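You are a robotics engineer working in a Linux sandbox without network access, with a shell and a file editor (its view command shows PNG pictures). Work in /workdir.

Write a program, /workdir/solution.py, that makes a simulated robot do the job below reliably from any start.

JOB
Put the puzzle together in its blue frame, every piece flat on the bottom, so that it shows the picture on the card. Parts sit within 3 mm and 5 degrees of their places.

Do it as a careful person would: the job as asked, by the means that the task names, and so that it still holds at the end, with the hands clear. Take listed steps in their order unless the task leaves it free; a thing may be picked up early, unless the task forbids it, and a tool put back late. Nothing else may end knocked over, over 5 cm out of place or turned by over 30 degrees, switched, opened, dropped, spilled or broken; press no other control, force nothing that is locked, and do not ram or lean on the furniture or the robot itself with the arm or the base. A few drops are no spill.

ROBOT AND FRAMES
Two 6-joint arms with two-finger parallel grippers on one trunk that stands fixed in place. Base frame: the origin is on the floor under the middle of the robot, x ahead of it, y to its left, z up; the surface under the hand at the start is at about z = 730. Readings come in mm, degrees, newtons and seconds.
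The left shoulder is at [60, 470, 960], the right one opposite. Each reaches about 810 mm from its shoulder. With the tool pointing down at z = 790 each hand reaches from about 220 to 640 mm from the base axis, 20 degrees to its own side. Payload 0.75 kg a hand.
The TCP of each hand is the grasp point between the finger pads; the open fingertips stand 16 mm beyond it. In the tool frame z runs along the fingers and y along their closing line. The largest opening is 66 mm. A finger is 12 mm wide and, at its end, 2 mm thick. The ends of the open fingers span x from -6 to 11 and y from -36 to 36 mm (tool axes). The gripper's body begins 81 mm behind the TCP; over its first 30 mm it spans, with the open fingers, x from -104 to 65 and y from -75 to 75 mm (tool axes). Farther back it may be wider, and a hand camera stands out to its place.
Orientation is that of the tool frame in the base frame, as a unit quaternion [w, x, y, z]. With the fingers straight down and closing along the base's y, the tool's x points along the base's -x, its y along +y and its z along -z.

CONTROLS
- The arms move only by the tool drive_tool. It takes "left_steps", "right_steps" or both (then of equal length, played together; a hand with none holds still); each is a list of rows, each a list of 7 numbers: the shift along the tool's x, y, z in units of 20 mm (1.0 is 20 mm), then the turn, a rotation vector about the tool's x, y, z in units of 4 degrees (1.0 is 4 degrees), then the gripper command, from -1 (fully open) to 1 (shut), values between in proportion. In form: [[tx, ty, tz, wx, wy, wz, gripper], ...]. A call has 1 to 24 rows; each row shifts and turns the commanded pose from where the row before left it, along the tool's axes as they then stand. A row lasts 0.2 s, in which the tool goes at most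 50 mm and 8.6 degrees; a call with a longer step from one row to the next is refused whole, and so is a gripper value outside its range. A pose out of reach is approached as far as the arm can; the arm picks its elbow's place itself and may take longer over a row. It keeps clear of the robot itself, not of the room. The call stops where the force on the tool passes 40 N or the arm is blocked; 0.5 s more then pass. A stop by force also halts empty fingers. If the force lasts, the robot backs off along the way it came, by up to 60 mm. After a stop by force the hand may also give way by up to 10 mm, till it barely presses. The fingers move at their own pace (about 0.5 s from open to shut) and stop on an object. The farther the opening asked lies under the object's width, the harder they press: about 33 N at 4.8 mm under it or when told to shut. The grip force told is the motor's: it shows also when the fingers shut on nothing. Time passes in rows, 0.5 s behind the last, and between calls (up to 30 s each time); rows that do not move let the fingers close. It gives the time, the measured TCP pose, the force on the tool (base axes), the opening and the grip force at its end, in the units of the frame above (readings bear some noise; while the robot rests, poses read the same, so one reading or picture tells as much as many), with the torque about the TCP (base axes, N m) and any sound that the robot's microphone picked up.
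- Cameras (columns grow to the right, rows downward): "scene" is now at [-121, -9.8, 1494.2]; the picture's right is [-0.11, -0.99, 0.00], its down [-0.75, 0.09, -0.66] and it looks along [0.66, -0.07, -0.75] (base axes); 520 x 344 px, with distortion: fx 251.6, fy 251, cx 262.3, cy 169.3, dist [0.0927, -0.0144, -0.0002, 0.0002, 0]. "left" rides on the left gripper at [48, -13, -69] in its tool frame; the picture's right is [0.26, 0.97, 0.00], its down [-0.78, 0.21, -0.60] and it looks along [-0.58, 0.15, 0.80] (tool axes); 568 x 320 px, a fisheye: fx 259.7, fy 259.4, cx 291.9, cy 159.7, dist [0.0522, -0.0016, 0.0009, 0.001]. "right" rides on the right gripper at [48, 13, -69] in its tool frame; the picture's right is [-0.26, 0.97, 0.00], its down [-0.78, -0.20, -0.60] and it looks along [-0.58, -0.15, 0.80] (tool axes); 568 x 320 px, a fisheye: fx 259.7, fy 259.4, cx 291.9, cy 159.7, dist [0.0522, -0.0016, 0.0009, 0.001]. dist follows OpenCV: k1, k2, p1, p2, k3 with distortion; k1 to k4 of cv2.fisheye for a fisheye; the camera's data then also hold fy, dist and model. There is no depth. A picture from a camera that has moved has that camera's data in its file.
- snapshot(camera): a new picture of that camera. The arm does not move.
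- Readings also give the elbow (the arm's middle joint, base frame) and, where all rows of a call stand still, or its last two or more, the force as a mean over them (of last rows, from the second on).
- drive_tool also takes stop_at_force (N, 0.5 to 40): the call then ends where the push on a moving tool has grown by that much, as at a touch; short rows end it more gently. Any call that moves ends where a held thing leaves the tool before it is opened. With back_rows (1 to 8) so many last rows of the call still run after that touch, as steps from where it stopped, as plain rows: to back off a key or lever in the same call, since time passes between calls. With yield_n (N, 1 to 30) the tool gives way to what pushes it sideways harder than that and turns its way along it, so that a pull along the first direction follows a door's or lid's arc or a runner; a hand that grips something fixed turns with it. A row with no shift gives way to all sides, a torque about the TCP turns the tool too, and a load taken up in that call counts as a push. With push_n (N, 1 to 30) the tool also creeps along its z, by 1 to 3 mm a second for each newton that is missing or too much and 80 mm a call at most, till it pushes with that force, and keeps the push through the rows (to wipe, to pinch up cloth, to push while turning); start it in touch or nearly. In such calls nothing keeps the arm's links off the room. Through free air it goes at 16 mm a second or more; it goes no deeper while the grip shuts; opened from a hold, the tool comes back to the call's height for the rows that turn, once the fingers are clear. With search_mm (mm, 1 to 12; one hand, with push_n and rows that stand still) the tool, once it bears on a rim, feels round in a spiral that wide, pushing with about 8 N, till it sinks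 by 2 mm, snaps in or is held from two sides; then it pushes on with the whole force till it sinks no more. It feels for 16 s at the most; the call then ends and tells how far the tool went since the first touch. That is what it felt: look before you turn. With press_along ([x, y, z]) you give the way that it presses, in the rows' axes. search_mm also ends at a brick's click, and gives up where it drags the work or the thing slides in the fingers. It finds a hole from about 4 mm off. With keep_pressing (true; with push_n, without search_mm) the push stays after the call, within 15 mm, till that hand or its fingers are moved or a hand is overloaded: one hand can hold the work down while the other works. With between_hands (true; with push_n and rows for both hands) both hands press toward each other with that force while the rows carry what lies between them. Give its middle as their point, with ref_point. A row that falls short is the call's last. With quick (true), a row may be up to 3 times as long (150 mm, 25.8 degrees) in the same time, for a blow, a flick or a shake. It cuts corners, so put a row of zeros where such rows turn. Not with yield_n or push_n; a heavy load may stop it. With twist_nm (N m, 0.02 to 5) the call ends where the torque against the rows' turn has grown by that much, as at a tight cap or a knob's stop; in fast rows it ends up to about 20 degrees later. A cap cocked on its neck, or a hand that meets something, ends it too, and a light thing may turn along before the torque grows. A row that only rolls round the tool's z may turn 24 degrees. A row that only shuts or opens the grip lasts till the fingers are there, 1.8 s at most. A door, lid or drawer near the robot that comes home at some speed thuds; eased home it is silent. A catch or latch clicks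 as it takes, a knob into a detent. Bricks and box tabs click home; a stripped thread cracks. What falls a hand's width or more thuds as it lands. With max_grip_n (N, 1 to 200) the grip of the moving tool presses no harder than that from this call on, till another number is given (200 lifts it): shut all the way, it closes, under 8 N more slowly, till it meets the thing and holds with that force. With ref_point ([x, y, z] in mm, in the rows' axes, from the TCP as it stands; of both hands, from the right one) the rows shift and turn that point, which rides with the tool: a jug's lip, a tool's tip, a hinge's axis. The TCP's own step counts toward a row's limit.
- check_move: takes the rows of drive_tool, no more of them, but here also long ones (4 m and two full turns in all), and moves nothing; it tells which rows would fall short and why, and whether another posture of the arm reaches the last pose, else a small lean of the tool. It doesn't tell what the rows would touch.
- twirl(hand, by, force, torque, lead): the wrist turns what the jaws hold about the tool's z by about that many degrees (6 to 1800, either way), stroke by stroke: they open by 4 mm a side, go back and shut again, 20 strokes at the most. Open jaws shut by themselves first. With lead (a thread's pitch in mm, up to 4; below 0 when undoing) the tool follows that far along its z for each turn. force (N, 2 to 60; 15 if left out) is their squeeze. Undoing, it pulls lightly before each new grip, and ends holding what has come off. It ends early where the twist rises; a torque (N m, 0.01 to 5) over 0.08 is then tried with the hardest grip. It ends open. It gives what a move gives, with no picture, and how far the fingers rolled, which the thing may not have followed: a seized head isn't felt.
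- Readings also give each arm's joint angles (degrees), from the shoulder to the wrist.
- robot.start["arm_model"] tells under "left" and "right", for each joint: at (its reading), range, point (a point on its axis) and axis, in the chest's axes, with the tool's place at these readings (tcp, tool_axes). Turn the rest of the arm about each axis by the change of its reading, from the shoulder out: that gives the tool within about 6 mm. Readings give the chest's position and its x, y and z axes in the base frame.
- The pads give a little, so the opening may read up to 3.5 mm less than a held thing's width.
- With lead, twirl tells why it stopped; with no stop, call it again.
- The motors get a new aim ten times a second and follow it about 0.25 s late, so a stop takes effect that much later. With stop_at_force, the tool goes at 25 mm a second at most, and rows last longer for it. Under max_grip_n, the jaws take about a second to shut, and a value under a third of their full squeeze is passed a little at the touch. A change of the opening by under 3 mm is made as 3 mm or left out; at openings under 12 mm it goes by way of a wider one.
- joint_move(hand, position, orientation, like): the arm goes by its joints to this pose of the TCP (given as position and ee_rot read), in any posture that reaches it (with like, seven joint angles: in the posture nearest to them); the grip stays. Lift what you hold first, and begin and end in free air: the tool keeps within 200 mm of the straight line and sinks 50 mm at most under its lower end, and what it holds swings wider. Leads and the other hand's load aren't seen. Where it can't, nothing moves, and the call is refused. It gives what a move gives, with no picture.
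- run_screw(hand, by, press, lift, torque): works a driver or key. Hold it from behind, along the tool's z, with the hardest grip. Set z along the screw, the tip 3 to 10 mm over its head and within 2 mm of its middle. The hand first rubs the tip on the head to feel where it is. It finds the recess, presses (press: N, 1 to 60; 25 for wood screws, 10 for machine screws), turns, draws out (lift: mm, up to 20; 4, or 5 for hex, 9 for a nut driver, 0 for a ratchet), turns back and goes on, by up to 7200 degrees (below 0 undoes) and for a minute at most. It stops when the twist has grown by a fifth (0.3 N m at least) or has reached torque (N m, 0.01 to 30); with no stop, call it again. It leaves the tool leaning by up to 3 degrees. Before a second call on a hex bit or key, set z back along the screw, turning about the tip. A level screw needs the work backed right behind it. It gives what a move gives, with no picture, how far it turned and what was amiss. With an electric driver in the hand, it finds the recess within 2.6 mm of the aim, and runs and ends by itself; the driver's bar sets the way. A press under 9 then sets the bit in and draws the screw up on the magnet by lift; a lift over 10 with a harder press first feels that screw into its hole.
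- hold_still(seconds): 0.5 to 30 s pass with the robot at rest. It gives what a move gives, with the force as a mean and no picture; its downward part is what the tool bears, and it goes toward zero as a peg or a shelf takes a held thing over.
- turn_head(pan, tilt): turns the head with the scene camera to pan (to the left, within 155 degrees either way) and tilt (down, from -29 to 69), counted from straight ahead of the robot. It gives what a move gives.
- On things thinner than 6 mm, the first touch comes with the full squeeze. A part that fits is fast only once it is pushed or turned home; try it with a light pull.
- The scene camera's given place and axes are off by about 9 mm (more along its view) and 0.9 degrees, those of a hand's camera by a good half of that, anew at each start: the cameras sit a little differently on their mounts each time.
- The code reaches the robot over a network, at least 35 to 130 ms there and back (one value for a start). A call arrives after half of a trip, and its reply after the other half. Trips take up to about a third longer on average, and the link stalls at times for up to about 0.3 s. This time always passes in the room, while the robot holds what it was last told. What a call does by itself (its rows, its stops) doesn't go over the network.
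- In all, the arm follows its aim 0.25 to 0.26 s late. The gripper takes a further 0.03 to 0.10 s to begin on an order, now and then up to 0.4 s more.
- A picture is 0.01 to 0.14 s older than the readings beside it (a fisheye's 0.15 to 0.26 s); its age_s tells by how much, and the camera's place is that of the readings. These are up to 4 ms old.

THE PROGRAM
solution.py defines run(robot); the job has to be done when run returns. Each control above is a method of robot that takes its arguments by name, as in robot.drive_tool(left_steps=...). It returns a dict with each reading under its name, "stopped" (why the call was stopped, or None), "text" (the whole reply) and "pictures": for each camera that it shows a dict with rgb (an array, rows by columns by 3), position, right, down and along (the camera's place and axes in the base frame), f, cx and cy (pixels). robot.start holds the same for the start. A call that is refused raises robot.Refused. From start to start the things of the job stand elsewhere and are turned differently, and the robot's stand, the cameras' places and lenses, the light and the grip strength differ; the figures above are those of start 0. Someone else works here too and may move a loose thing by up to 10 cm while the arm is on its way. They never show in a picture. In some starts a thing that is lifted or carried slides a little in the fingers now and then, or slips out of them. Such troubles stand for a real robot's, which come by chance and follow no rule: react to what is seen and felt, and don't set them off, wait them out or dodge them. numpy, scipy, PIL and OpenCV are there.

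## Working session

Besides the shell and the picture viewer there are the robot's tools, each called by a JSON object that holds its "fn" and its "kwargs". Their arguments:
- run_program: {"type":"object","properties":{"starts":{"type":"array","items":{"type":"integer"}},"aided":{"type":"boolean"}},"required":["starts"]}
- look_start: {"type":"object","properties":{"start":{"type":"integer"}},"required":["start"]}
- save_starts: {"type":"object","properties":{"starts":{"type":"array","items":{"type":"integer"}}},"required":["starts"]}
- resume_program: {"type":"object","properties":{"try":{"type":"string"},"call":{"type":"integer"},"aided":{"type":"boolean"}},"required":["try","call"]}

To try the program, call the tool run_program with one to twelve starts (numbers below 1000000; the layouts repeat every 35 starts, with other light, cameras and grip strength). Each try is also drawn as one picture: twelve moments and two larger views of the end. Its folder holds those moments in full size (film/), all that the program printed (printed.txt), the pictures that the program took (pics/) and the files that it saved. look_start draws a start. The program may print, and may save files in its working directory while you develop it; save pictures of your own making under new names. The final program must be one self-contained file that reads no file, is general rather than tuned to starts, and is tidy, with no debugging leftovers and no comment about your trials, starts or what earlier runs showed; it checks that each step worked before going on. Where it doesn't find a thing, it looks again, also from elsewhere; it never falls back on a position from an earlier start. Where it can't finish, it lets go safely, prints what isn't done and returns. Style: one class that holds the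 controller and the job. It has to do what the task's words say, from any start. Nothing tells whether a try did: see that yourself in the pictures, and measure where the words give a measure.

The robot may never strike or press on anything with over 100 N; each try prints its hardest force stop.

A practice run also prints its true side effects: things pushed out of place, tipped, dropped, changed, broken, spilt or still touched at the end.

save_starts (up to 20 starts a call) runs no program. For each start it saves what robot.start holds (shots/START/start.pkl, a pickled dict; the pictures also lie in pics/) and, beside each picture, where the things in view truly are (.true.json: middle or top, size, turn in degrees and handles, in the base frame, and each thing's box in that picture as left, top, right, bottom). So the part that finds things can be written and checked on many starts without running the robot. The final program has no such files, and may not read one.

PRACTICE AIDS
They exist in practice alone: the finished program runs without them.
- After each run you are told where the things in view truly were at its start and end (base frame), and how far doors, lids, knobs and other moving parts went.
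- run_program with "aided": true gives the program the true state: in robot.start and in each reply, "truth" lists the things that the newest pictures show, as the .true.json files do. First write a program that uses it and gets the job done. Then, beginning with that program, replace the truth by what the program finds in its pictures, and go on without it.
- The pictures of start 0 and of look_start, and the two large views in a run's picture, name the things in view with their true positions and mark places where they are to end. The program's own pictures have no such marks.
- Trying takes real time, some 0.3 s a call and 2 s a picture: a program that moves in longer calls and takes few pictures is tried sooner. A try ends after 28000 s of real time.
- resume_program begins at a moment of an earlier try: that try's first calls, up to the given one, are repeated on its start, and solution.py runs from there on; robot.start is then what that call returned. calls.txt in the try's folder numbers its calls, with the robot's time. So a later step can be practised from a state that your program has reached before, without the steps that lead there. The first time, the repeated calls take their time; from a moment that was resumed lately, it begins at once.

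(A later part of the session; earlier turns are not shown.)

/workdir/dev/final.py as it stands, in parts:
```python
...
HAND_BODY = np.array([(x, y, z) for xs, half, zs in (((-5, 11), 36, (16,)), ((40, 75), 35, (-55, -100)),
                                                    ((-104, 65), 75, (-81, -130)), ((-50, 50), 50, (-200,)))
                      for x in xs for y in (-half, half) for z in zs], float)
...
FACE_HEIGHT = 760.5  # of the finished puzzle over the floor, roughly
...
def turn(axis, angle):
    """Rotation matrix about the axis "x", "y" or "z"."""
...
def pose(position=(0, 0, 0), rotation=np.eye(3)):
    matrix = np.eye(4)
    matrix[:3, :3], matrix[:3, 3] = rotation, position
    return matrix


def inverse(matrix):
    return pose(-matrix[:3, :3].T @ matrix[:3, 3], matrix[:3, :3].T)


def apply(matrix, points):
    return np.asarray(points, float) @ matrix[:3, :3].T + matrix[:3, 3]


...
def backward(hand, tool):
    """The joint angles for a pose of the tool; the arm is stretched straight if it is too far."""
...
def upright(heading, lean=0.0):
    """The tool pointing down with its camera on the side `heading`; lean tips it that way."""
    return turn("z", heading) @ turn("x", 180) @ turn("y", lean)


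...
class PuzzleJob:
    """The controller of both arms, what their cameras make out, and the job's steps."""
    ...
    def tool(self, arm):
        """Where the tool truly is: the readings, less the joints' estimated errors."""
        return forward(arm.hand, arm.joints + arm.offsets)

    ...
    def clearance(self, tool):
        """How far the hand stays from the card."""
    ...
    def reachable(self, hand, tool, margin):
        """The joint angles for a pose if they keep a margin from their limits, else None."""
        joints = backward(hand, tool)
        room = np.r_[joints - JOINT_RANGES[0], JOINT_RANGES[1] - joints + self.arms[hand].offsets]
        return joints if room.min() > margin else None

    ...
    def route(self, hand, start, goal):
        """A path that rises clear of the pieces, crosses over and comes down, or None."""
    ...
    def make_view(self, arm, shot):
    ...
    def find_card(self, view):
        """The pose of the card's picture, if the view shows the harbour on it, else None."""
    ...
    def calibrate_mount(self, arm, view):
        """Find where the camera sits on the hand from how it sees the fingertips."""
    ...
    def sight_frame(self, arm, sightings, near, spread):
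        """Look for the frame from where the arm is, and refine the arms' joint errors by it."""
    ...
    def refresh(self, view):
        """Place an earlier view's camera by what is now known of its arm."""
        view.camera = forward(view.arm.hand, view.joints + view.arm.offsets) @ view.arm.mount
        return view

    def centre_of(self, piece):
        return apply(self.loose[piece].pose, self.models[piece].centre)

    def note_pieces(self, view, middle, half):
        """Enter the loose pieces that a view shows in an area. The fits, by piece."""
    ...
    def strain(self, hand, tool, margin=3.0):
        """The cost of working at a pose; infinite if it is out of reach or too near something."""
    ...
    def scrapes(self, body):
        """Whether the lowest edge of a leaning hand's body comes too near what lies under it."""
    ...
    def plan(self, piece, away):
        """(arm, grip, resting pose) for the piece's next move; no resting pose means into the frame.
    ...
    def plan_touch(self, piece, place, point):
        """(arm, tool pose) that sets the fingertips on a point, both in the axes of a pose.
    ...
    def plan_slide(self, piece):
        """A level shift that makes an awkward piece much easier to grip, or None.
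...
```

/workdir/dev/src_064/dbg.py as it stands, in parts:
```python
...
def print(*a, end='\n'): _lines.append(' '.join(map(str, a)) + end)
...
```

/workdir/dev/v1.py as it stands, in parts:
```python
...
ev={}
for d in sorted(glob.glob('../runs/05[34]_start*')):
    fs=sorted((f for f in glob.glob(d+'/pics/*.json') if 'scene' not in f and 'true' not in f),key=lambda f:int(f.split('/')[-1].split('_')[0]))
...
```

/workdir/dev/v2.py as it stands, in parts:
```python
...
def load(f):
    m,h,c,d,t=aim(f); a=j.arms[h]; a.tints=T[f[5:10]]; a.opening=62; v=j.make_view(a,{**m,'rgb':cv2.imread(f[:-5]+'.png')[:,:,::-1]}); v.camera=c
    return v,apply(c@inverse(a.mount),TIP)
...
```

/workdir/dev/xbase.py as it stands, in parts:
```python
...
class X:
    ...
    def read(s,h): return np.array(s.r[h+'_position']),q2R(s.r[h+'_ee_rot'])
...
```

```bash
cd /workdir/dev; cmp final_064.py ../solution.py; cat tl.py mont.py m3.py; sed -i 's/05\[34\]_start/064_start/' v1.py; python v1.py
```

```text
exec(open('rep.py').read())
import os
d=glob.glob(f'../runs/{sys.argv[1]}')[0]; lo,hi=map(float,sys.argv[2:4])
j=PuzzleJob(SimpleNamespace(start=pickle.load(open('../shots/0/start.pkl','rb'))))
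def cam(m): return pose(m['position'],Rotation.from_matrix(np.array([m['right'],m['down'],m['along']]).T).as_matrix())
fs=sorted((int(os.path.basename(f).split('_')[0]),f) for f in glob.glob(d+'/pics/*.png'))[3:]
calls=[l.split() for l in open(d+'/calls.txt')]; i=0; seq=''
for c in calls:
    if c[3]!='snapshot': seq+=c[3][0]; continue
    k,f=fs[i]; i+=1; h='left' if 'left' in f else 'right'; T=cam(json.load(open(f[:-4]+'.json')))@inverse(j.arms[h].mount)
    if lo<=float(c[1])<=hi: print(c[0],c[1],seq,k,h[0],np.round(apply(T,TIP)).astype(int),np.round(backward(h,T)).astype(int))
    seq=''
import sys,glob,os,cv2,numpy as np
run=sys.argv[1]; lo,hi=int(sys.argv[2]),int(sys.argv[3]); st=int(sys.argv[4]) if len(sys.argv)>4 else 1
cols=int(sys.argv[5]) if len(sys.argv)>5 else 4
fs=[(int(os.path.basename(f).split('_')[0]),f) for f in glob.glob(f'/workdir/runs/{run}/pics/*.png') if 'scene' not in f]
fs=[x for x in sorted(fs) if lo<=x[0]<=hi][::st]
ims=[]
for n,f in fs:
    im=cv2.imread(f); s=1600/cols/568; im=cv2.resize(im,None,fx=s,fy=s,interpolation=cv2.INTER_AREA)
    cv2.putText(im,os.path.basename(f)[:-4],(4,16),0,0.55,(0,255,255),2); ims.append(im)
while len(ims)%cols: ims.append(np.zeros_like(ims[0]))
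cv2.imwrite('out/m.png',np.vstack([np.hstack(ims[i:i+cols]) for i in range(0,len(ims),cols)])); print(len(fs))
import sys,pickle,cv2,numpy as np,os
ev=pickle.load(open('ev.pkl','rb')); rows=[]
for d,es in ev.items():
    if not any(d.endswith(k) for k in sys.argv[2:]): continue
    for e in es:
        r=[]
        for f in e:
            im=cv2.resize(cv2.imread(f),(340,192),interpolation=cv2.INTER_AREA); cv2.putText(im,d.split('start')[-1]+' '+os.path.basename(f)[:-4],(4,16),0,.5,(0,255,255),2); r.append(im)
        rows.append(np.hstack(r))
cv2.imwrite('out/'+sys.argv[1],np.vstack(rows))
164010 1.2mm 0.7deg searches 0 | 165002 n/a searches 1 | 166029 1.1mm 0.3deg searches 0 | 167021 1.7mm 0.4deg searches 0 | 168013 0.9mm 0.6deg searches 2 | 169005 1.0mm 0.8deg searches 0 | 170032 1.0mm 0.6deg searches 1 | 171024 1.0mm 0.7deg searches 0 | 172016 1.3mm 0.3deg searches 1 | 173008 1.4mm 0.6deg searches 2 | 174000 1.4mm 0.6deg searches 0 | 175027 1.1mm 0.6deg searches 0 | 
```

View /workdir/runs/064_start165002/film.png

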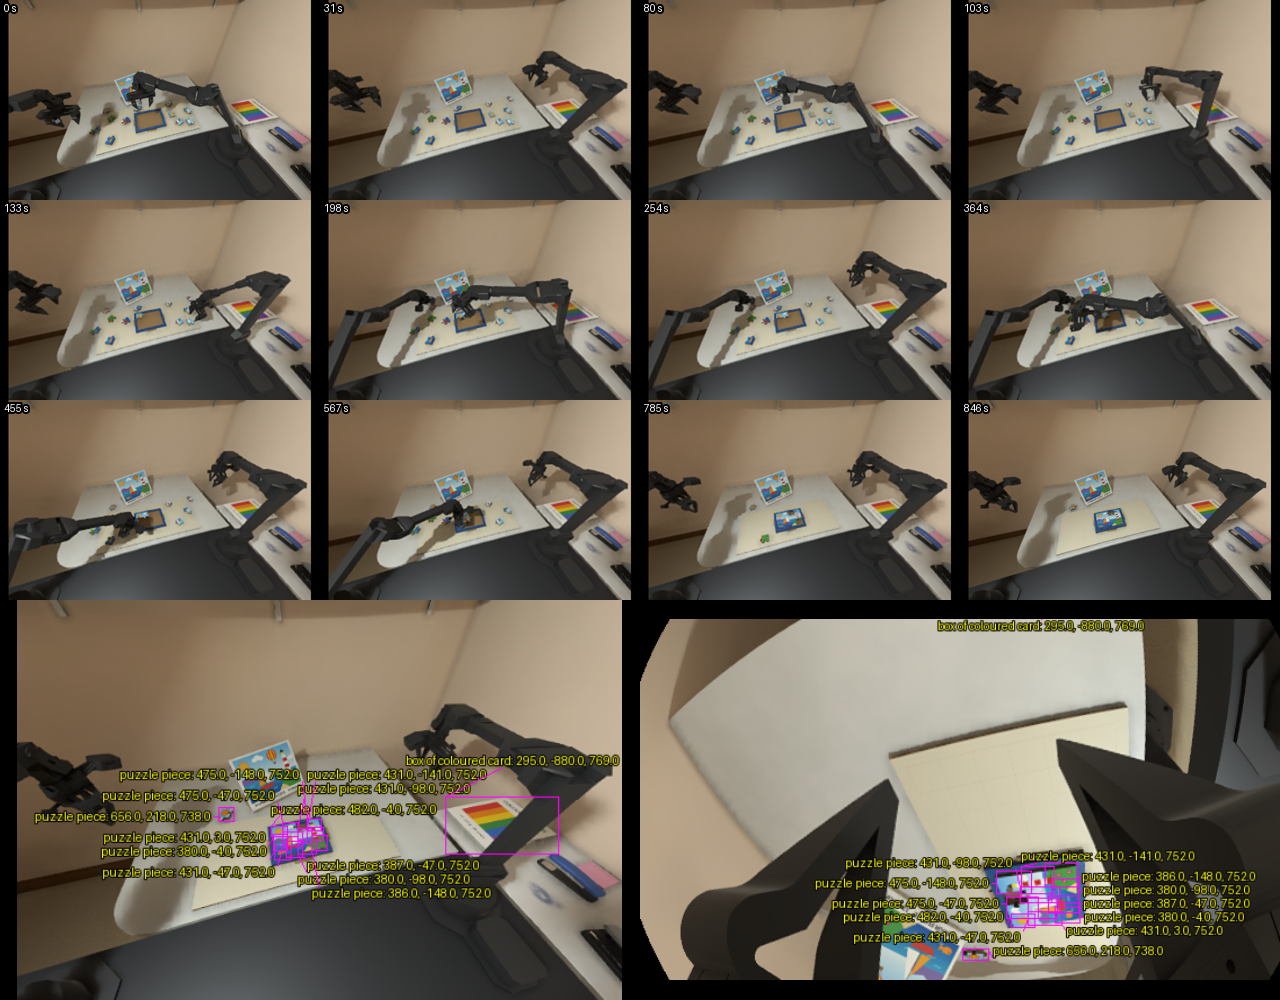

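```bash
cd /workdir/dev; python tl.py 064_start165002 30 420 | awk '$0 ~ / l \[/' | head -70; cat src/30_survey.py
```

```text
18 34.5 dd 22 l [ 420   17 1073] [ -44   31   44  -21   83 -135]
20 36.2 d 24 l [ 424   76 1049] [ -35   16   77  -34   65 -120]
22 38.6 d 27 l [418 162 987] [-19  11 109 -70  60 -73]
26 50.9 ddd 33 l [ 355  -21 1076] [-62  22  59   9  70 160]
28 65.5 d 36 l [318 200 961] [-52  13  91  10  88  34]
30 68.1 d 38 l [447 257 962] [-35  23  75  13  90  51]
32 72.5 d 41 l [554 200 964] [-32  33  59   9  75 144]
118 176.4 dcdd 140 l [614 268 795] [-22  51  57   5  63 153]
120 178.4 d 142 l [623 262 763] [-22  56  55   5  60 155]
122 180.7 d 144 l [650 215 755] [-24  60  49   3  53 173]
124 182.0 d 147 l [652 216 740] [-24  62  49   2  50 174]
126 183.0 d 149 l [652 216 739] [-24  61  50   2  50 174]
128 184.1 d 151 l [650 217 740] [-24  61  51   2  50 174]
131 186.7 dd 154 l [651 217 778] [-24  57  51   3  53 173]
132 187.0  155 l [651 217 778] [-24  57  51   3  53 173]
136 191.3 ddd 159 l [654 220 778] [-23  57  52   2  52 174]

    # ---- Getting to know the arms and the table ----

    def calibrate_mount(self, arm, view):
        """Find where the camera sits on the hand from how it sees the fingertips."""
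        edges, tool = finger_edges(arm.opening), self.tool(arm)
        view = SimpleNamespace(**{**vars(view), "free": np.ones_like(view.free)})
        light = np.minimum(view.rgb.max(2), 130) / 130
        aside = np.cross(edges["ahead"], unit(edges["point"] - arm.mount[:3, 3]))
        aside = unit(aside * (aside * edges["normal"]).sum(1, keepdims=True))
        sight = arm.mount[:3, :3] @ np.diag([1, 1, 2])
        poses = np.array([tool @ pose(sight @ shift) for shift in grid(*[np.arange(-10, 11)] * 3)])
        start = self.best_pose(view, light, np.r_[edges["point"] + 1.3 * aside, edges["point"] - 1.3 * aside],
                               np.repeat([[1.0], [-1.0]], len(edges), 0), poses)
        fit = self.fit(view, edges, start, (4, 4, 4, 0.4, 0.4, 0.4), (5, 3, 2, 2), self.dark_edges)
        if fit.support > 0.8:
            arm.mount = inverse(fit.pose) @ view.camera
        return fit.support > 0.8

    def find_fingertips(self):
        """Calibrate both cameras' mounts, over the light table where the first picture won't do."""
        def over_table(arm):
            self.set_opening(arm, FULL_OPENING)
            for heading, (x, y) in itertools.product((180, 90, -90), ((400, 100), (380, 250))):
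                tool = pose((x, y if arm.hand == "left" else -y - 250, 840), upright(heading))
                if self.travel(arm, tool) and self.calibrate_mount(arm, self.look(arm)):
                    return True
            return False

        unknown = [arm for hand, arm in self.arms.items()
                   if not self.calibrate_mount(arm, self.make_view(arm, self.robot.start["pictures"][hand]))]
        return all(over_table(arm) for arm in unknown)

    def sight_frame(self, arm, sightings, near, spread):
        """Look for the frame from where the arm is, and refine the arms' joint errors by it."""
        view = self.look(arm)
        fit = self.find_frame(view, near, spread)
        if fit:
            sightings.append((arm, arm.joints, inverse(view.camera) @ fit.pose))
            self.solve_offsets(sightings)
        return view, fit

    def solve_offsets(self, sightings):
        """The joint errors and the frame's pose that make all sightings of it agree."""
        def unpack(values):
            offsets = dict(zip(self.arms, values[:12].reshape(2, 6)))
            return offsets, pose(values[12:15], turn("z", values[15]))

        def misses(values):
            offsets, frame = unpack(values)
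            parts = [values[:12] / np.tile((1.2, 0.8, 0.8, 3, 2, 2.5), 2),
                     [(values[14] - FACE_HEIGHT) / 3, (values[15] + 90) / 4]]
            for arm, joints, seen in sightings:
                found = forward(arm.hand, joints + offsets[arm.hand]) @ arm.mount @ seen
                parts.append(change_of(inverse(frame) @ found, np.zeros(3)) / (2, 2, 1, 0.4, 0.4, 0.3))
            return np.concatenate(parts)

        arm, joints, seen = sightings[-1]
        guess = (forward(arm.hand, joints + arm.offsets) @ arm.mount @ seen)[:3, 3]
        values = least_squares(misses, np.r_[np.zeros(12), guess, -90], loss="soft_l1", f_scale=2).x
        offsets, self.frame = unpack(values)
        for hand, arm in self.arms.items():
            arm.offsets = offsets[hand]

    def calibrate(self):
        """View the frame from several postures of each arm. The views, or None if it isn't found."""
        right, sightings, views = self.arms["right"], [], []
        for arm in self.arms.values():
            self.set_opening(arm, FULL_OPENING)
        for x, y in ((400, -180), (330, -80), (450, -300), (330, -400), (400, 0)):
            near = pose((x, y, FACE_HEIGHT), turn("z", -90))
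            spots = self.viewpoints(right, near[:3, 3], 380, (15, 30, 45))
            if spots and self.travel(right, min(spots.values(), key=lambda tool: self.effort(right, tool))):
                view, fit = self.sight_frame(right, sightings, near, 150)
                if fit:
                    views.append(view)
                    break
        else:
            return None
        for arm in (right, self.arms["left"]):
            spots = self.viewpoints(arm, self.frame[:3, 3], 350, (0, 15, 30, 45, 60))
            if len(spots) < 6:
                spots = self.viewpoints(arm, self.frame[:3, 3], 430, (15, 30, 40, 50, 60))
            for tool in self.spread_out(arm, list(spots.values()), 4):
                if self.travel(arm, tool):
                    views.append(self.sight_frame(arm, sightings, self.frame, 70)[0])
            self.seek_card(views)
        return [self.refresh(view) for view in views]

    def seek_card(self, views):
        """Find the card in these views, or else in new ones of the room behind the frame."""
        for view in views:
            if self.card is None:
                self.card = self.find_card(self.refresh(view))
        for aside, variant in itertools.product((0, 150, -150), (0, 1)):
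            if self.card is None:
                view = self.view_spot(apply(self.frame, (aside, 300, 60)), 400, variant, (45, 60, 75))
                self.card = self.find_card(view) if view else None

    def relocate(self, arm):
        """Find the frame again after it has been moved. False if it isn't found."""
        spots = self.viewpoints(arm, self.frame[:3, 3], 330, (0, 15, 30, 45))
        for tool in sorted(spots.values(), key=lambda tool: self.effort(arm, tool))[:9:3]:
            if not self.travel(arm, tool):
                continue
            view = self.look(arm)
            if arm.held and not self.sight_held(arm, view):
                return False
            fit = self.find_frame(view, self.frame, 120)
            if fit:
                x, y, _, _, _, yaw = change_of(inverse(self.frame) @ fit.pose, np.zeros(3))
                self.note("RELOCATED", x, y, yaw)
                self.frame = self.frame @ pose((x, y, 0), turn("z", yaw))
                return True
        return False

    def effort(self, arm, tool):
        """Roughly how long the way to a pose is, in degrees of the joints."""
        return np.abs(backward(arm.hand, tool) - arm.joints) @ (2, 1, 1, 0.5, 0.5, 1)

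    def spread_out(self, arm, tools, count):
        """Up to `count` of these poses that differ most, in an order that saves turning."""
        postures = np.array([backward(arm.hand, tool) for tool in tools]).reshape(-1, 6)
        weighted, chosen = postures * (2, 1, 1, 1, 1, 0.6), []
        for _ in range(min(count, len(tools))):
            others = weighted[chosen] if chosen else weighted.mean(0, keepdims=True)
            chosen.append(np.linalg.norm(weighted[:, None] - others, axis=2).min(1).argmax())
        chosen.sort(key=lambda index: postures[index, 5], reverse=bool(arm.joints[5] > 0))
        return [tools[index] for index in chosen]

    def refresh(self, view):
        """Place an earlier view's camera by what is now known of its arm."""
        view.camera = forward(view.arm.hand, view.joints + view.arm.offsets) @ view.arm.mount
        return view

    def centre_of(self, piece):
        return apply(self.loose[piece].pose, self.models[piece].centre)

    def note_pieces(self, view, middle, half):
        """Enter the loose pieces that a view shows in an area. The fits, by piece."""
        wanted = [piece for piece in PIECES if piece not in self.placed
                  and not any(arm.held and arm.held.piece == piece for arm in self.arms.values())]
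        found = []
        for score, piece, start in self.match_pieces(view, middle, half, wanted, False) if wanted else ():
            fit = self.fit_piece(view, piece, start, coarse=score > 0.75)
            if fit.support > 0.35:
                found.append((score + 0.3 * fit.support, piece, fit))
        fits = {}
        for quality, piece, fit in sorted(found, key=lambda each: -each[0]):
            centre = apply(fit.pose, self.models[piece].centre)
            rivals = [other for other in self.loose
                      if (other == piece) != (np.linalg.norm(self.centre_of(other) - centre) < 30)]
            if piece in fits or quality < 0.9 or any(
                    other in fits or self.loose[other].quality > quality for other in rivals):
                continue
            for other in rivals:
                del self.loose[other]
            fits[piece], doubt = fit, fit.doubt[:3].max() + fit.doubt[3:].max()
            known = self.loose.get(piece)
            if known is None or doubt < known.doubt:
                self.loose[piece] = SimpleNamespace(pose=fit.pose, quality=quality, doubt=doubt)
            self.loose[piece].quality = max(quality, known.quality if known else 0)
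        return fits

    def note_fallen(self, view, piece, middle):
        """Enter a piece that a view shows on top of other things near a spot. False if it doesn't."""
        fits = [self.fit_piece(view, piece, start)
                for _, _, start in self.match_pieces(view, middle, (120, 120), [piece], True)[:6]]
        self.note("FALLEN", piece, [round(fit.support, 2) for fit in fits])
        best = max(fits, key=lambda fit: fit.support, default=None)
        if best and best.support > 0.5:
            self.loose[piece] = SimpleNamespace(pose=best.pose, quality=1.0 + 0.3 * best.support, doubt=0.0)
        return piece in self.loose

    def view_spot(self, target, distance, variant=0, leans=(0, 15, 30, 45)):
        """Look at a point with the nearer arm that can; variants look from other sides."""
        for arm in sorted(self.arms.values(), key=lambda arm: np.linalg.norm(SHOULDERS[arm.hand] - target)):
            spots = self.viewpoints(arm, target, distance, leans)
            ranked = sorted(spots, key=lambda key: self.effort(arm, spots[key]) + 5 * abs(key[1] - 15))
            if ranked and self.travel(arm, spots[ranked[3 * variant % len(ranked)]]):
                return self.look(arm)
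        return None

    def survey(self, wanted):
        """Look over the table, from new sides each round, till these pieces are surely found."""
        def missing():
            return [piece for piece in wanted if piece not in self.placed
                    and (piece not in self.loose or self.loose[piece].quality < (1.0, 0.9)[variant > 0])]

        stations = [(-290, -130), (-350, 0), (-290, 140), (0, 160), (290, 140), (350, 0), (290, -130),
                    (0, -130)]
        if self.arms["left"].parked:
            stations.reverse()
        for variant in range(3):
            for x, y in stations:
                if not missing():
                    return
                target = apply(self.frame, (x, y, 0))
                target[0] = max(target[0], 250)
                view = self.view_spot(target, 300, variant)
                if view:
                    self.note_pieces(view, self.frame[:2, 3], (300, 500))
            stations.reverse()
```

```bash
cd /workdir/dev; python mont.py 064_start165002 140 159 1 3; sed -n 136,142p ../runs/064_start165002/calls.txt
```

```text
9
136 191.3 s snapshot
137 198.1 s drive_tool
138 200.0 s drive_tool
139 200.1 s snapshot
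140 205.3 s drive_tool
141 208.8 s drive_tool
142 208.8 s snapshot
```

View /workdir/dev/out/m.png

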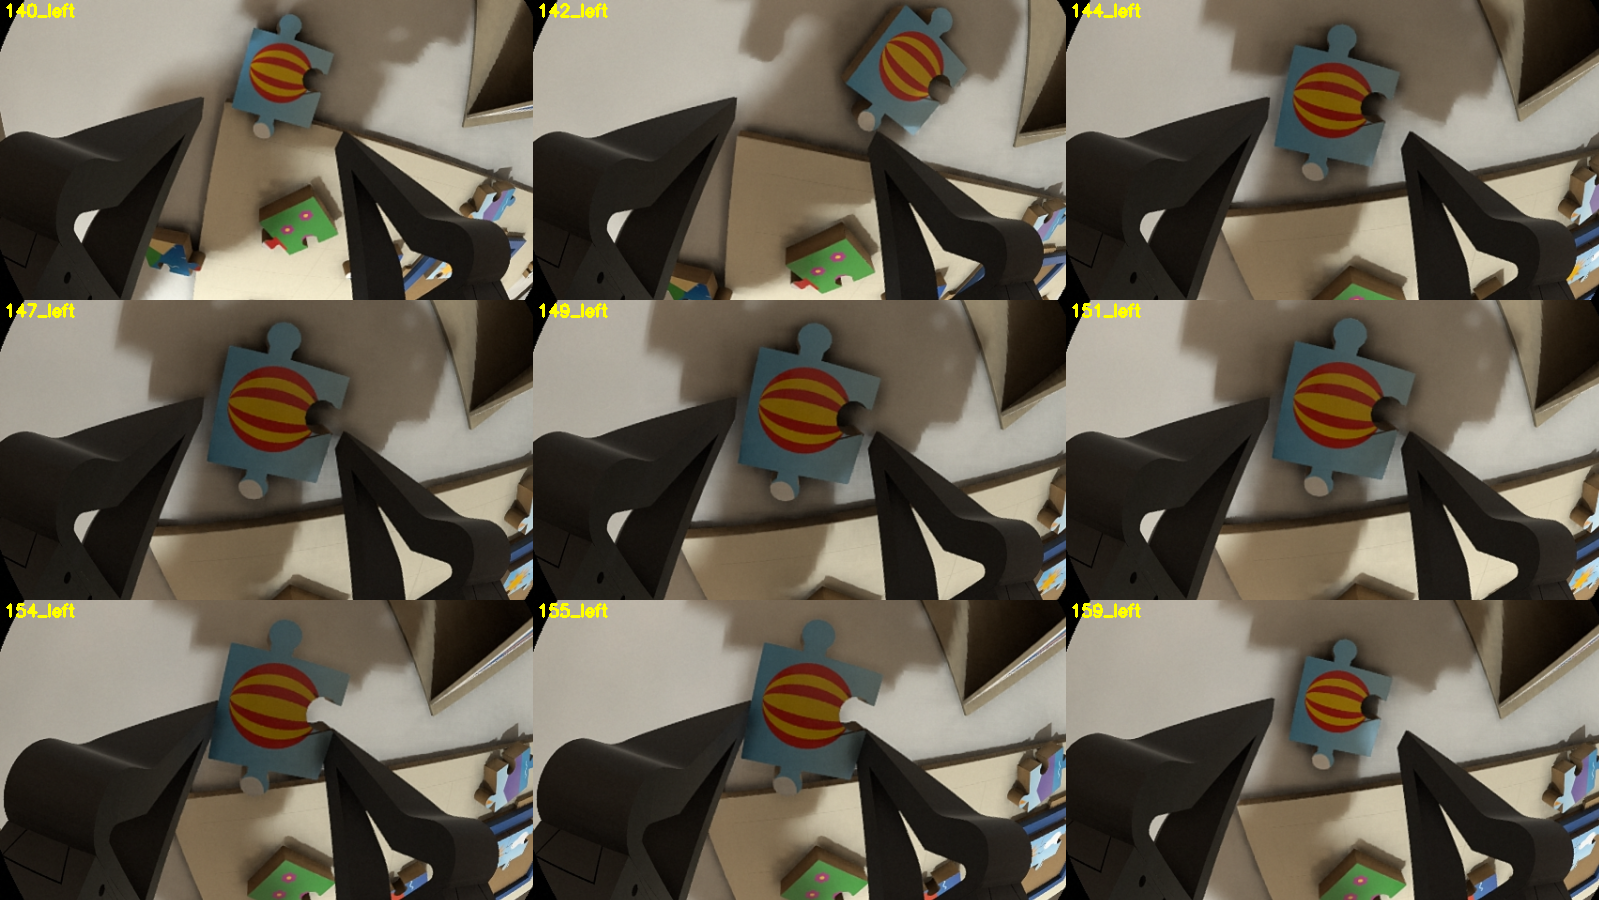

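```bash
cd /workdir/dev; cat src/20_vision.py
```

```text
    # ---- Reading the pictures ----

    def look(self, arm):
        """A new view from the arm's camera, with its colour cast taken out."""
        shot = self.robot.snapshot(camera=arm.hand)["pictures"][arm.hand]
        return self.make_view(arm, shot)

    def make_view(self, arm, shot):
        rgb = np.asarray(shot["rgb"], np.float32)
        pixels = rgb[::4, ::4].reshape(-1, 3)
        hue = chroma(pixels)
        plain = ((pixels.min(1) > 120) & (pixels.max(1) < 250)
                 & (abs(hue[:, 0] - 0.05) < 0.09) & (abs(hue[:, 1]) < 0.05))
        if plain.sum() > 500 and len(arm.tints) < 12:
            arm.tints.append(np.median(unit(pixels[plain]), 0) / unit(np.array([1.06, 1.02, 0.92])))
        if arm.tints:
            rgb = rgb / np.median(arm.tints, 0).astype(np.float32)
        view = SimpleNamespace(
            arm=arm, rgb=rgb, hue=chroma(rgb), joints=arm.joints, camera=self.tool(arm) @ arm.mount,
            middle=np.array([shot["cx"], shot["cy"]]), focal=np.array([shot["f"], shot["fy"]]),
            distortion=np.r_[np.asarray(shot["dist"])[3::-1], 1])
        view.free = np.zeros(rgb.shape[:2], np.uint8)
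        cv2.circle(view.free, tuple(view.middle.astype(int).tolist()), 285, 1, -1)
        lengths = np.arange(0, 81, 5)
        for side in (1, -1):
            outline = np.r_[finger_line("front", arm.opening, side, lengths[::-1]),
                            finger_line("back", arm.opening, side, lengths)]
            self.hide(view, project(view, apply(self.tool(arm), outline)))
        return view

    @staticmethod
    def hide(view, pixels):
        """Mark a polygon of the view, with a small border, as not to be read."""
        polygon = [np.round(pixels).astype(np.int32)]
        view.free = view.free.copy()
        cv2.fillPoly(view.free, polygon, 0)
        cv2.polylines(view.free, polygon, True, 0, 5)

    @staticmethod
    def colour_edges(profile, slope, edges):
        """How well each step along the search lines passes from the inner to the outer colour."""
        hue = chroma(profile)
        inside, outside = np.roll(hue, 4, 1), np.roll(hue, -4, 1)
        inner, outer = edges["inner"][:, None], edges["outer"][:, None]
        differs = 1 - np.exp(-((inside - outside) ** 2).sum(-1) / 0.08 ** 2)
        strength = np.linalg.norm(slope, axis=2) + abs(slope[..., 0] - slope[..., 2])
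        shade = np.clip((120 - np.roll(profile.max(2), 4, 1)) / 50, 0, 1)
        fits = np.where(np.isnan(outer[..., 0]), differs, likeness(outside, np.nan_to_num(outer), shade))
        seams, light = edges["seam"], profile[edges["seam"]].mean(2)
        strength[seams] = 5 * gaussian_filter1d(light, 2.0, axis=1, order=2)
        fits[seams] = light < 0.94 * np.minimum(np.roll(light, 5, 1), np.roll(light, -5, 1))
        return strength, likeness(inside, inner, shade) * fits

    @staticmethod
    def dark_edges(profile, slope, edges):
        """How well each step along the search lines passes from a dark finger to the light."""
        return np.maximum(slope.mean(2), 0), np.roll(profile.max(2), 5, 1) < 100

    def find_edges(self, view, edges, reach, judge):
        """For each modelled edge: its pixel, the direction across it, and the seen edge's offset."""
        pixels = project(view, edges["point"])
        across = unit(project(view, edges["point"] + 0.1 * edges["ahead"]) - pixels)[:, ::-1] * (1, -1)
        outward = project(view, edges["point"] + 0.1 * edges["normal"]) - pixels
        across *= np.sign((across * outward).sum(1, keepdims=True))
        steps = np.arange(-reach - 4, reach + 4.1, 0.5)
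        lines = pixels[:, None] + steps[:, None] * across[:, None]
        profile = sample(view.rgb, lines)
        strength, fits = judge(profile, 2 * gaussian_filter1d(profile, 1.4, axis=1, order=1), edges)
        free = sample(view.free, lines) > 0
        peak = (strength >= np.roll(strength, 1, 1)) & (strength >= np.roll(strength, -1, 1))
        score = np.minimum(strength, 60) * fits * peak * np.roll(free, 3, 1) * np.roll(free, -3, 1)
        score *= (abs(steps) <= reach) * np.exp(-0.5 * (steps / reach) ** 2)
        row, best = np.arange(len(edges)), np.clip(score.argmax(1), 1, len(steps) - 2)
        before, top, after = (strength[row, best + shift] for shift in (-1, 0, 1))
        offsets = steps[best] + 0.25 * (before - after) / np.minimum(before - 2 * top + after, -1e-6)
        found = (score[row, best] > 4) & (fits[row, best] > 0.25)
        return pixels, across, np.where(found, offsets, np.nan), free[:, len(steps) // 2]

    def fit(self, view, edges, start, freedom, reaches, judge=None, play=None):
        """Move a model from a pose till its edges lie on the view's.

        freedom: how far it may plausibly shift and turn, in its own axes. reaches: the search
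        widths in pixels, from coarse to fine. play: how far each of its parts may slide and turn
        by itself. The result has the pose, the slides, the number and the share of visible edge
        samples that fit, and how uncertain the pose remains.
        """
        def points_at(values):
            slides = values[6:].reshape(-1, 3)[parts] if play else np.zeros((1, 3))
            return apply(start @ nudge(values[:6], centre),
                         edges["point"] + slides * (1, 1, 0) + slides[:, 2:] * levers)

        labels, parts = np.unique(edges["part"], return_inverse=True)
        centre = edges["point"].mean(0)
        middles = np.array([edges["point"][edges["part"] == label].mean(0) for label in labels])
        levers = np.radians(np.cross((0, 0, 1), edges["point"] - middles[parts]))
        stiffness = np.diag(1 / np.r_[freedom, np.outer(1 + (labels == RIM), play or ()).ravel()] ** 2)
        change = np.zeros(len(stiffness))
        for reach in reaches:
            placed = moved(edges, start @ nudge(change[:6], centre))
            placed["point"] = points = points_at(change)
            pixels, across, offsets, free = self.find_edges(view, placed, reach, judge or self.colour_edges)
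            gradients = np.stack([((project(view, points + 0.01 * axis) - pixels) * across).sum(1)
                                  for axis in np.eye(3)], 1)
            slopes = np.stack([((points_at(change + 0.01 * axis) - points) * gradients).sum(1)
                               for axis in np.eye(len(change))], 1) * 1e4
            slopes, offsets = slopes[~np.isnan(offsets)], offsets[~np.isnan(offsets)]
            noise, update = max(0.35, reach / 5), np.zeros(len(change))
            for loosen in (3, 2, 1.5, 1, 1, 1):
                misses = offsets - slopes @ update
                weights = 0.15 / (noise ** 2 + (misses / loosen) ** 2)
                information = slopes.T @ (slopes * weights[:, None]) + stiffness
                update = np.linalg.solve(information, slopes.T @ (offsets * weights) - stiffness @ change)
            change = change + update
        count = int((abs(offsets - slopes @ update) < 0.7).sum())
        slides = {label: nudge((x, y, 0, 0, 0, yaw), middle)
                  for label, middle, (x, y, yaw) in zip(labels, middles, change[6:].reshape(-1, 3))}
        return SimpleNamespace(pose=start @ nudge(change[:6], centre), slides=slides, count=count,
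                               support=count / max(free.sum(), min(0.3 * len(edges), 100)),
                               doubt=np.sqrt(np.diag(np.linalg.inv(information))[:6]))

    @staticmethod
    def best_pose(view, features, points, expected, poses):
        """Among many poses of a model, the one where the view best agrees with its colours."""
        expected = expected - expected.mean(0)
        features = cv2.GaussianBlur(features, (0, 0), 2.5).reshape(*view.free.shape, -1)
        features = features * view.free[..., None]
        scores = []
        for first in range(0, len(poses), 2000):
            batch = poses[first:first + 2000]
            places = np.einsum("nij,kj->nki", batch[:, :3, :3], points) + batch[:, None, :3, 3]
            seen = sample(features, project(view, places)).reshape(len(batch), len(points), -1)
            scores.append((seen * expected).sum((1, 2)))
        return poses[np.concatenate(scores).argmax()]

    def find_frame(self, view, near, spread):
        """Search around a pose for the blue rim. The fit, or None."""
        rim, beside = (along_polygon(box(-100 - out, -75 - out, 100 + out, 75 + out), 16)[0]
                       for out in (9.5, 30))
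        within = along_polygon(box(-88, -63, 88, 63), 16)[0]
        for piece in self.placed:
            within = within[painted(self.models[piece].mask, within) == 0]
        points = np.r_[rim, beside, within]
        expected = (np.arange(len(points)) < len(rim))[:, None] * 1.0
        shifts = np.arange(-spread, spread + 1, 10)
        poses = np.array([near @ pose((x, y, z), turn("z", yaw))
                          for yaw in range(-15, 16, 6) for z in (-20, 0, 20)
                          for x, y in grid(shifts, shifts)])
        start = self.best_pose(view, colour_features(view.hue)[..., 0],
                               np.c_[points, np.full(len(points), RIM_Z)], expected, poses)
        fit = self.fit(view, self.landmarks(view, start), start, (30, 30, 30, 6, 6, 6), (16, 12, 8, 5, 3, 2))
        return fit if fit.support > 0.35 and fit.doubt.max() < 1.0 else None

    def landmarks(self, view, frame):
        """The edges of the frame and of the pieces in it, in the puzzle's axes.

        Where the view shows the rim's outer wall, the frame's outline is the foot of that wall.
        """
        rim = self.rim_edges.copy()
        sight = apply(inverse(frame), view.camera[:3, 3]) - rim["point"]
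        rim["point"][(sight * rim["normal"]).sum(1) > 0, 2] = BOARD_Z
        return np.concatenate([rim] + [moved(self.seated_edges(piece), place)
                                       for piece, place in self.placed.items()])

    def seated_edges(self, piece):
        """A piece's edges as they show between the other pieces in the frame."""
        edges = self.models[piece].edges.copy()
        for other in set(self.placed) - {piece}:
            beyond = painted(self.models[other].mask, edges["point"] + 1.5 * edges["normal"])
            edges["seam"] |= np.isnan(edges["outer"][:, 0]) & (beyond > 0)
        edges["point"][edges["seam"]] += HALF_GAP * edges["normal"][edges["seam"]]
        return edges

    def find_card(self, view):
        """The pose of the card's picture, if the view shows the harbour on it, else None."""
        points = grid(np.linspace(-92, 92, 13), np.linspace(-68, 68, 10), [0])
        expected = colour_features(chroma(painted(cv2.blur(self.picture, (60, 60)), points)))
        ahead, aside = self.frame[:2, 3]
        poses = np.array([pose((x, y, CARD_HEIGHT), turn("z", yaw - 90) @ turn("x", 90 - CARD_LEAN))
                          for yaw in range(-30, 31, 10) for x in np.arange(ahead + 200, ahead + 440, 15)
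                          for y in np.arange(aside - 200, aside + 201, 12)])
        start = self.best_pose(view, colour_features(view.hue), points * CARD_SCALE, expected, poses)
        edges = self.inside_edges.copy()
        edges["point"] *= CARD_SCALE
        fit = self.fit(view, edges, start, (20, 20, 20, 4, 8, 3), (10, 8, 5, 3, 2))
        return fit.pose if fit.support > 0.3 else None

    def make_templates(self):
        """Every piece from above at 36 turns, 2.5 mm to the pixel: its colours, their strength, its
        face, and its face with the border that is bare round a piece that lies alone."""
        offsets = grid(np.arange(-18, 19), np.arange(-18, 19)) * 2.5
        features = colour_features(chroma(self.picture[::4, ::4]))
        colours, faces, areas = [], [], []
        for model in self.models:
            mask = model.mask[::4, ::4]
            layers = np.dstack([features * mask[..., None], cv2.dilate(mask, np.ones((21, 21))), mask])
            layers = cv2.GaussianBlur(layers, (0, 0), 3, borderType=cv2.BORDER_CONSTANT)
            for yaw in range(0, 360, 10):
                points = offsets @ turn("z", yaw)[:2, :2] + model.centre[:2]
                pixels = (points * (2, -2) + (199.5, 149.5))[None]
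                patch = sample(layers[..., :4], pixels)[0]
                faces.append(sample(layers[..., 4], pixels)[0] ** 2)
                distance = np.abs(points) - (100, 75)
                colours.append(patch[:, :3].T.ravel())
                areas.append(np.maximum(patch[:, 3], (distance.max(1) > -1) & (distance.max(1) < 5)
                                        & (np.abs(points - model.centre[:2]).max(1) < 32)))
        colours, faces, areas = (np.array(part, np.float32) for part in (colours, faces, areas))
        return colours, (colours.reshape(len(areas), 3, -1) ** 2).sum(1), faces, areas

    def match_pieces(self, view, middle, half, pieces, on_top):
        """Where in an area the view looks like one of these pieces: (score, piece, pose), best first.

        on_top: seek them lying on the frame or on other pieces, not on the bare board or table.
        """
        height = self.frame[2, 3] + (10 if on_top else BOARD_Z + THICKNESS - 2)
        xs, ys = (np.arange(centre - size - 45, centre + size + 45, 2.5)
                  for centre, size in zip(middle, half))
        points = grid(xs, ys, [height]).reshape(len(xs), len(ys), 3)
        pixels = project(view, points)
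        sight = view.camera[:3, 3] - points
        free = (sample(view.free, pixels) > 0) & (sight[..., 2] > 0.45 * np.linalg.norm(sight, axis=2))
        overhang = points + sight * (PLATFORM_TOP - height) / max(sight[0, 0, 2], 100)
        free &= (overhang[..., 0] > PLATFORM_FRONT) & (points[..., 0] > PLATFORM_FRONT)
        free &= (on_top | ~self.on_frame(points)) & ~self.behind_card(view, points)
        blur = max(0.3, 250 / np.linalg.norm(view.camera[:3, 3] - (*middle, height)) - 0.4)
        features = sample(cv2.GaussianBlur(colour_features(view.hue), (0, 0), blur), pixels) * free[..., None]
        layers = np.dstack([features, (features ** 2).sum(2), free]).astype(np.float32)
        windows = np.lib.stride_tricks.sliding_window_view(layers, (37, 37), (0, 1))
        busy = cv2.blur(np.sqrt(layers[..., 3]), (19, 19))[18:-18, 18:-18]
        spots = np.argwhere((busy > 0.07) & (busy > 0.6 * cv2.dilate(busy, np.ones((13, 13)))))
        chosen = (np.array(pieces)[:, None] * 36 + np.arange(36)).ravel()
        colours, energies, faces, areas = (part[chosen] for part in self.templates)
        areas = faces if on_top else areas
        scores = np.zeros((len(spots), len(chosen)), np.float32)
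        for first in range(0, len(spots), 1000):
            patches = windows[tuple(spots[first:first + 1000].T)].reshape(-1, 5, 37 * 37)
            agreement = patches[:, :3].reshape(len(patches), -1) @ colours.T
            shown = patches[:, 4] @ energies.T / energies.sum(1)
            norm = np.sqrt((patches[:, 3] @ areas.T + 2) * (shown * energies.sum(1) + 2))
            scores[first:first + 1000] = agreement / norm * np.minimum(1, 0.55 + 0.5 * shown)
        matches = []
        while scores.size and scores.max() > 0.66 and len(matches) < 30:
            spot, template = np.unravel_index(scores.argmax(), scores.shape)
            piece, yaw = divmod(int(chosen[template]), 36)
            place = pose(points[tuple(spots[spot] + 18)], turn("z", 10 * yaw))
            matches.append((float(scores[spot, template]), piece, place @ pose(-self.models[piece].centre)))
            near = np.linalg.norm(spots - spots[spot], axis=1) < 14
            rivals = scores[near]
            rivals[(rivals < scores[spot, template] - 0.06) | (chosen // 36 == piece)] = 0
            scores[near] = rivals
        return matches

    def on_frame(self, points):
        """Which points lie on the rim or on a piece in the frame."""
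        local = apply(inverse(self.frame), points)
        outside = (np.abs(local[..., :2]) - RIM_OUTER).max(-1)
        covered = (outside < 4) & (outside > -21)
        for piece in self.placed:
            covered |= (outside < 0) & (painted(self.models[piece].mask, local) > 0)
        return covered

    def behind_card(self, view, points):
        """Which points a view shows the card's picture at."""
        if self.card is None:
            return np.zeros(points.shape[:-1], bool)
        eye, local = apply(inverse(self.card), view.camera[:3, 3]), apply(inverse(self.card), points)
        share = eye[2] / (eye[2] - local[..., 2] + 1e-9)
        crossing = eye + share[..., None] * (local - eye)
        return (share > 0) & (np.abs(crossing[..., :2]) < CARD_SCALE * np.array([108, 83])).all(-1)

    def search_widths(self, view, piece, place):
        """From coarse to fine, the widths in pixels that a piece's edges are sought in."""
        distance = np.linalg.norm(apply(place, self.models[piece].centre) - view.camera[:3, 3])
        return [max(2.0, round(width * view.focal[0] / distance)) for width in (5, 3.5, 2, 1, 0.5)]

    def fit_piece(self, view, piece, start, coarse=True):
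        """Fit a piece near a pose, trying tilted starts too if a level one doesn't do."""
        model, widths, best = self.models[piece], self.search_widths(view, piece, start), None
        for tilt in ((0, 0), (13, 0), (-13, 0), (0, 13), (0, -13)):
            guess = start @ nudge((0, 0, 0, *tilt, 0), model.centre)
            fit = self.fit(view, model.edges, guess, (5, 5, 6, 5, 5, 6), widths)
            if best is None or fit.support > best.support:
                best = fit
            if best.support > 0.7 or not coarse:
                break
        return best

    def fit_seated(self, view, piece, place):
        """Fit a piece between its neighbours, near a pose in the frame."""
        start = self.puzzle @ place
        return self.fit(view, self.seated_edges(piece), start, (2, 2, 3, 3, 3, 2),
                        self.search_widths(view, piece, start)[1:])
```

```bash
cd /workdir/dev; cat > q1.py <<'EOF'
exec(open('rep.py').read())
import os
PuzzleJob.note=lambda s,*a: None
def cam(m): return pose(m['position'],Rotation.from_matrix(np.array([m['right'],m['down'],m['along']]).T).as_matrix())
start=pickle.load(open('../shots/165002/start.pkl','rb'))
j=PuzzleJob(SimpleNamespace(start=start)); m0={h:a.mount.copy() for h,a in j.arms.items()}
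print([j.calibrate_mount(a,j.make_view(a,start['pictures'][h])) for h,a in j.arms.items()])
fs=sorted((int(os.path.basename(f).split('_')[0]),f) for f in glob.glob('../runs/064_start165002/pics/*.png'))[3:]
F=dict(fs)
def view(k,op=66):
    f=F[k]; h='left' if 'left' in f else 'right'; arm=j.arms[h]; m=json.load(open(f[:-4]+'.json')); arm.joints=backward(h,cam(m)@inverse(m0[h])); arm.opening=op
    return j.make_view(arm,{**m,'rgb':cv2.imread(f)[:,:,::-1]})
S=[];V=[]
for k,_ in fs[:9]:
    v=view(k); j.look=lambda a:v
    _,fit=j.sight_frame(v.arm,S,j.frame if S else pose((400,-180,FACE_HEIGHT),turn('z',-90)),70 if S else 150); V.append(v)
for v in V:
    if j.card is None: j.card=j.find_card(j.refresh(v))
del j.look
print(j.frame[:3,3],j.card[:3,3],[a.offsets for a in j.arms.values()])
for k,_ in fs[:16]: j.note_pieces(view(k),j.frame[:2,3],(300,500))
j.placed={p:np.eye(4) for p in (8,9)}
for p in (8,9,10): j.loose.pop(p,None)
j.note_pieces(view(159,57),np.array([656,218]),(100,100)); print({p:j.centre_of(p).round() for p in j.loose})
pickle.dump(dict(arms=j.arms,frame=j.frame,card=j.card,loose=j.loose,placed=j.placed),open('far.pkl','wb'))
EOF
cat > q2.py <<'EOF'
exec(open('rep.py').read())
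from collections import Counter
PuzzleJob.note=lambda s,*a: print(*a)
j=PuzzleJob(SimpleNamespace(start=pickle.load(open('../shots/0/start.pkl','rb'))))
for k,v in pickle.load(open('far.pkl','rb')).items(): setattr(j,k,v)
j.allowed=lambda *a:True
now=j.loose[10].pose; a=j.arms['left']; print(a.joints,j.route('left',j.tool(a),pose((450,100,800),upright(90))) is not None)
for g in j.models[10].deep_grips:
    t=now@g.tool; q=backward('left',t)
    if q[1]<75 and q[2]>10: print(np.degrees(np.arccos(-g.tool[2,2])).round(),g.facing,q.round(),j.reachable('left',t,3) is not None,round(j.clearance(t)),j.scrapes(apply(t,HAND_BODY)[4:]),round(j.strain('left',t),1))
print(j.plan_slide(10)); p=j.plan(10,False); print(p and (p[0].hand,p[2])); print(j.plan_touch(10,now,j.models[10].centre)[1])
EOF
```

```text
(no output)
```

{"fn": "save_starts", "kwargs": {"starts": [165002]}}

```text
shots/165002: start.pkl, pics/000_scene.true.json, pics/000_right.true.json, pics/000_left.true.json
```

```bash
cd /workdir/dev; python q1.py && python q2.py | cut -c1-150 | tail -90
```

```text
[np.True_, np.True_]
[431.06 -76.65 759.62] [767.75  -8.64 851.79] [array([ 0.25,  0.18, -0.34, -0.66,  0.45,  2.51]), array([ 0.33,  0.07, -0.25, -0.52, -0.1 ,  0.37])]
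{4: array([575.,   7., 755.]), 6: array([ 438., -423.,  754.]), 11: array([ 348., -308.,  755.]), 7: array([ 558., -282.,  756.]), 5: array([ 577., -506.,  751.]), 1: array([466., 109., 754.]), 3: array([519., 218., 753.]), 0: array([325., 217., 752.]), 2: array([440., 327., 751.]), 10: array([656., 218., 746.])}
[-23.44  56.64  51.75   2.24  51.85 174.39] False
18.0 [1. 0.] [-23.  68.  36.   2.  58. 177.] False 13 False inf
25.0 [1. 0.] [-23.  61.  52.   3.  42. 176.] False 23 False inf
31.0 [1. 0.] [-24.  58.  61.   4.  30. 174.] False 32 False inf
36.0 [1. 0.] [-24.  56.  67.   6.  20. 172.] False 39 True inf
10.0 [1. 0.] [-23.  71.  28.   1.  70. 177.] False 18 False inf
18.0 [1. 0.] [-23.  61.  51.   2.  50. 176.] False 29 False inf
25.0 [1. 0.] [-24.  56.  62.   3.  36. 175.] False 39 False inf
31.0 [1. 0.] [-24.  54.  70.   5.  25. 173.] False 47 False inf
36.0 [1. 0.] [-24.  52.  76.   8.  16. 170.] True 54 True inf
15.0 [-1. -0.] [-23.  66.  40.   1.  59.  -3.] True -6 False inf
31.0 [1. 0.] [-26.  59.  59.  17.  33. 151.] True 22 False 1.9
31.0 [1. 0.] [ -21.   58.   60.  -11.   31. -161.] True 43 False 1.3
32.0 [1. 0.] [-26.  59.  60.  20.  32. 163.] True 21 True inf
32.0 [1. 0.] [ -21.   58.   61.  -13.   30. -173.] False 43 False inf
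33.0 [1. 0.] [-29.  61.  56.  29.  38. 143.] True 10 True inf
33.0 [1. 0.] [ -18.   59.   59.  -25.   34. -151.] True 54 False 0.8
36.0 [1. 0.] [-26.  57.  65.  26.  25. 141.] True 28 True inf
36.0 [1. 0.] [ -21.   56.   67.  -17.   22. -154.] True 52 True inf
37.0 [1. 0.] [-26.  57.  67.  27.  23. 155.] True 28 True inf
37.0 [1. 0.] [ -21.   56.   68.  -17.   20. -169.] False 51 True inf
38.0 [1. 0.] [-29.  59.  63.  39.  31. 133.] True 16 True inf
38.0 [1. 0.] [ -18.   57.   65.  -34.   26. -141.] True 60 True inf
31.0 [1. 0.] [-26.  54.  69.  20.  28. 147.] True 38 False 0.2
31.0 [1. 0.] [ -21.   54.   70.  -12.   26. -159.] True 59 False 0.6
32.0 [1. 0.] [-26.  54.  69.  23.  27. 159.] True 36 True inf
32.0 [1. 0.] [ -21.   54.   71.  -15.   25. -171.] False 59 False inf
33.0 [1. 0.] [-29.  56.  66.  33.  34. 138.] True 26 True inf
33.0 [1. 0.] [ -18.   55.   68.  -28.   30. -146.] True 70 False 0.1
36.0 [1. 0.] [-27.  53.  74.  32.  21. 135.] True 43 True inf
36.0 [1. 0.] [ -21.   52.   75.  -21.   18. -150.] True 68 True inf
37.0 [1. 0.] [-26.  53.  75.  33.  19. 149.] True 44 True inf
37.0 [1. 0.] [ -21.   52.   76.  -21.   16. -165.] True 66 True inf
38.0 [1. 0.] [-29.  54.  72.  45.  27. 126.] True 31 True inf
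38.0 [1. 0.] [ -18.   53.   74.  -40.   23. -134.] True 76 True inf
None
('left', array([[ -0.  ,   1.  ,   0.  , 365.5 ],
       [ -1.  ,  -0.  ,   0.  , -99.63],
       [  0.  ,   0.  ,   1.  , 759.62],
       [  0.  ,   0.  ,   0.  ,   1.  ]]))
[[ 0.81  0.26  0.53 14.15]
 [ 0.22 -0.97  0.14 47.59]
 [ 0.54  0.   -0.84 11.78]
 [ 0.    0.    0.    1.  ]]
```

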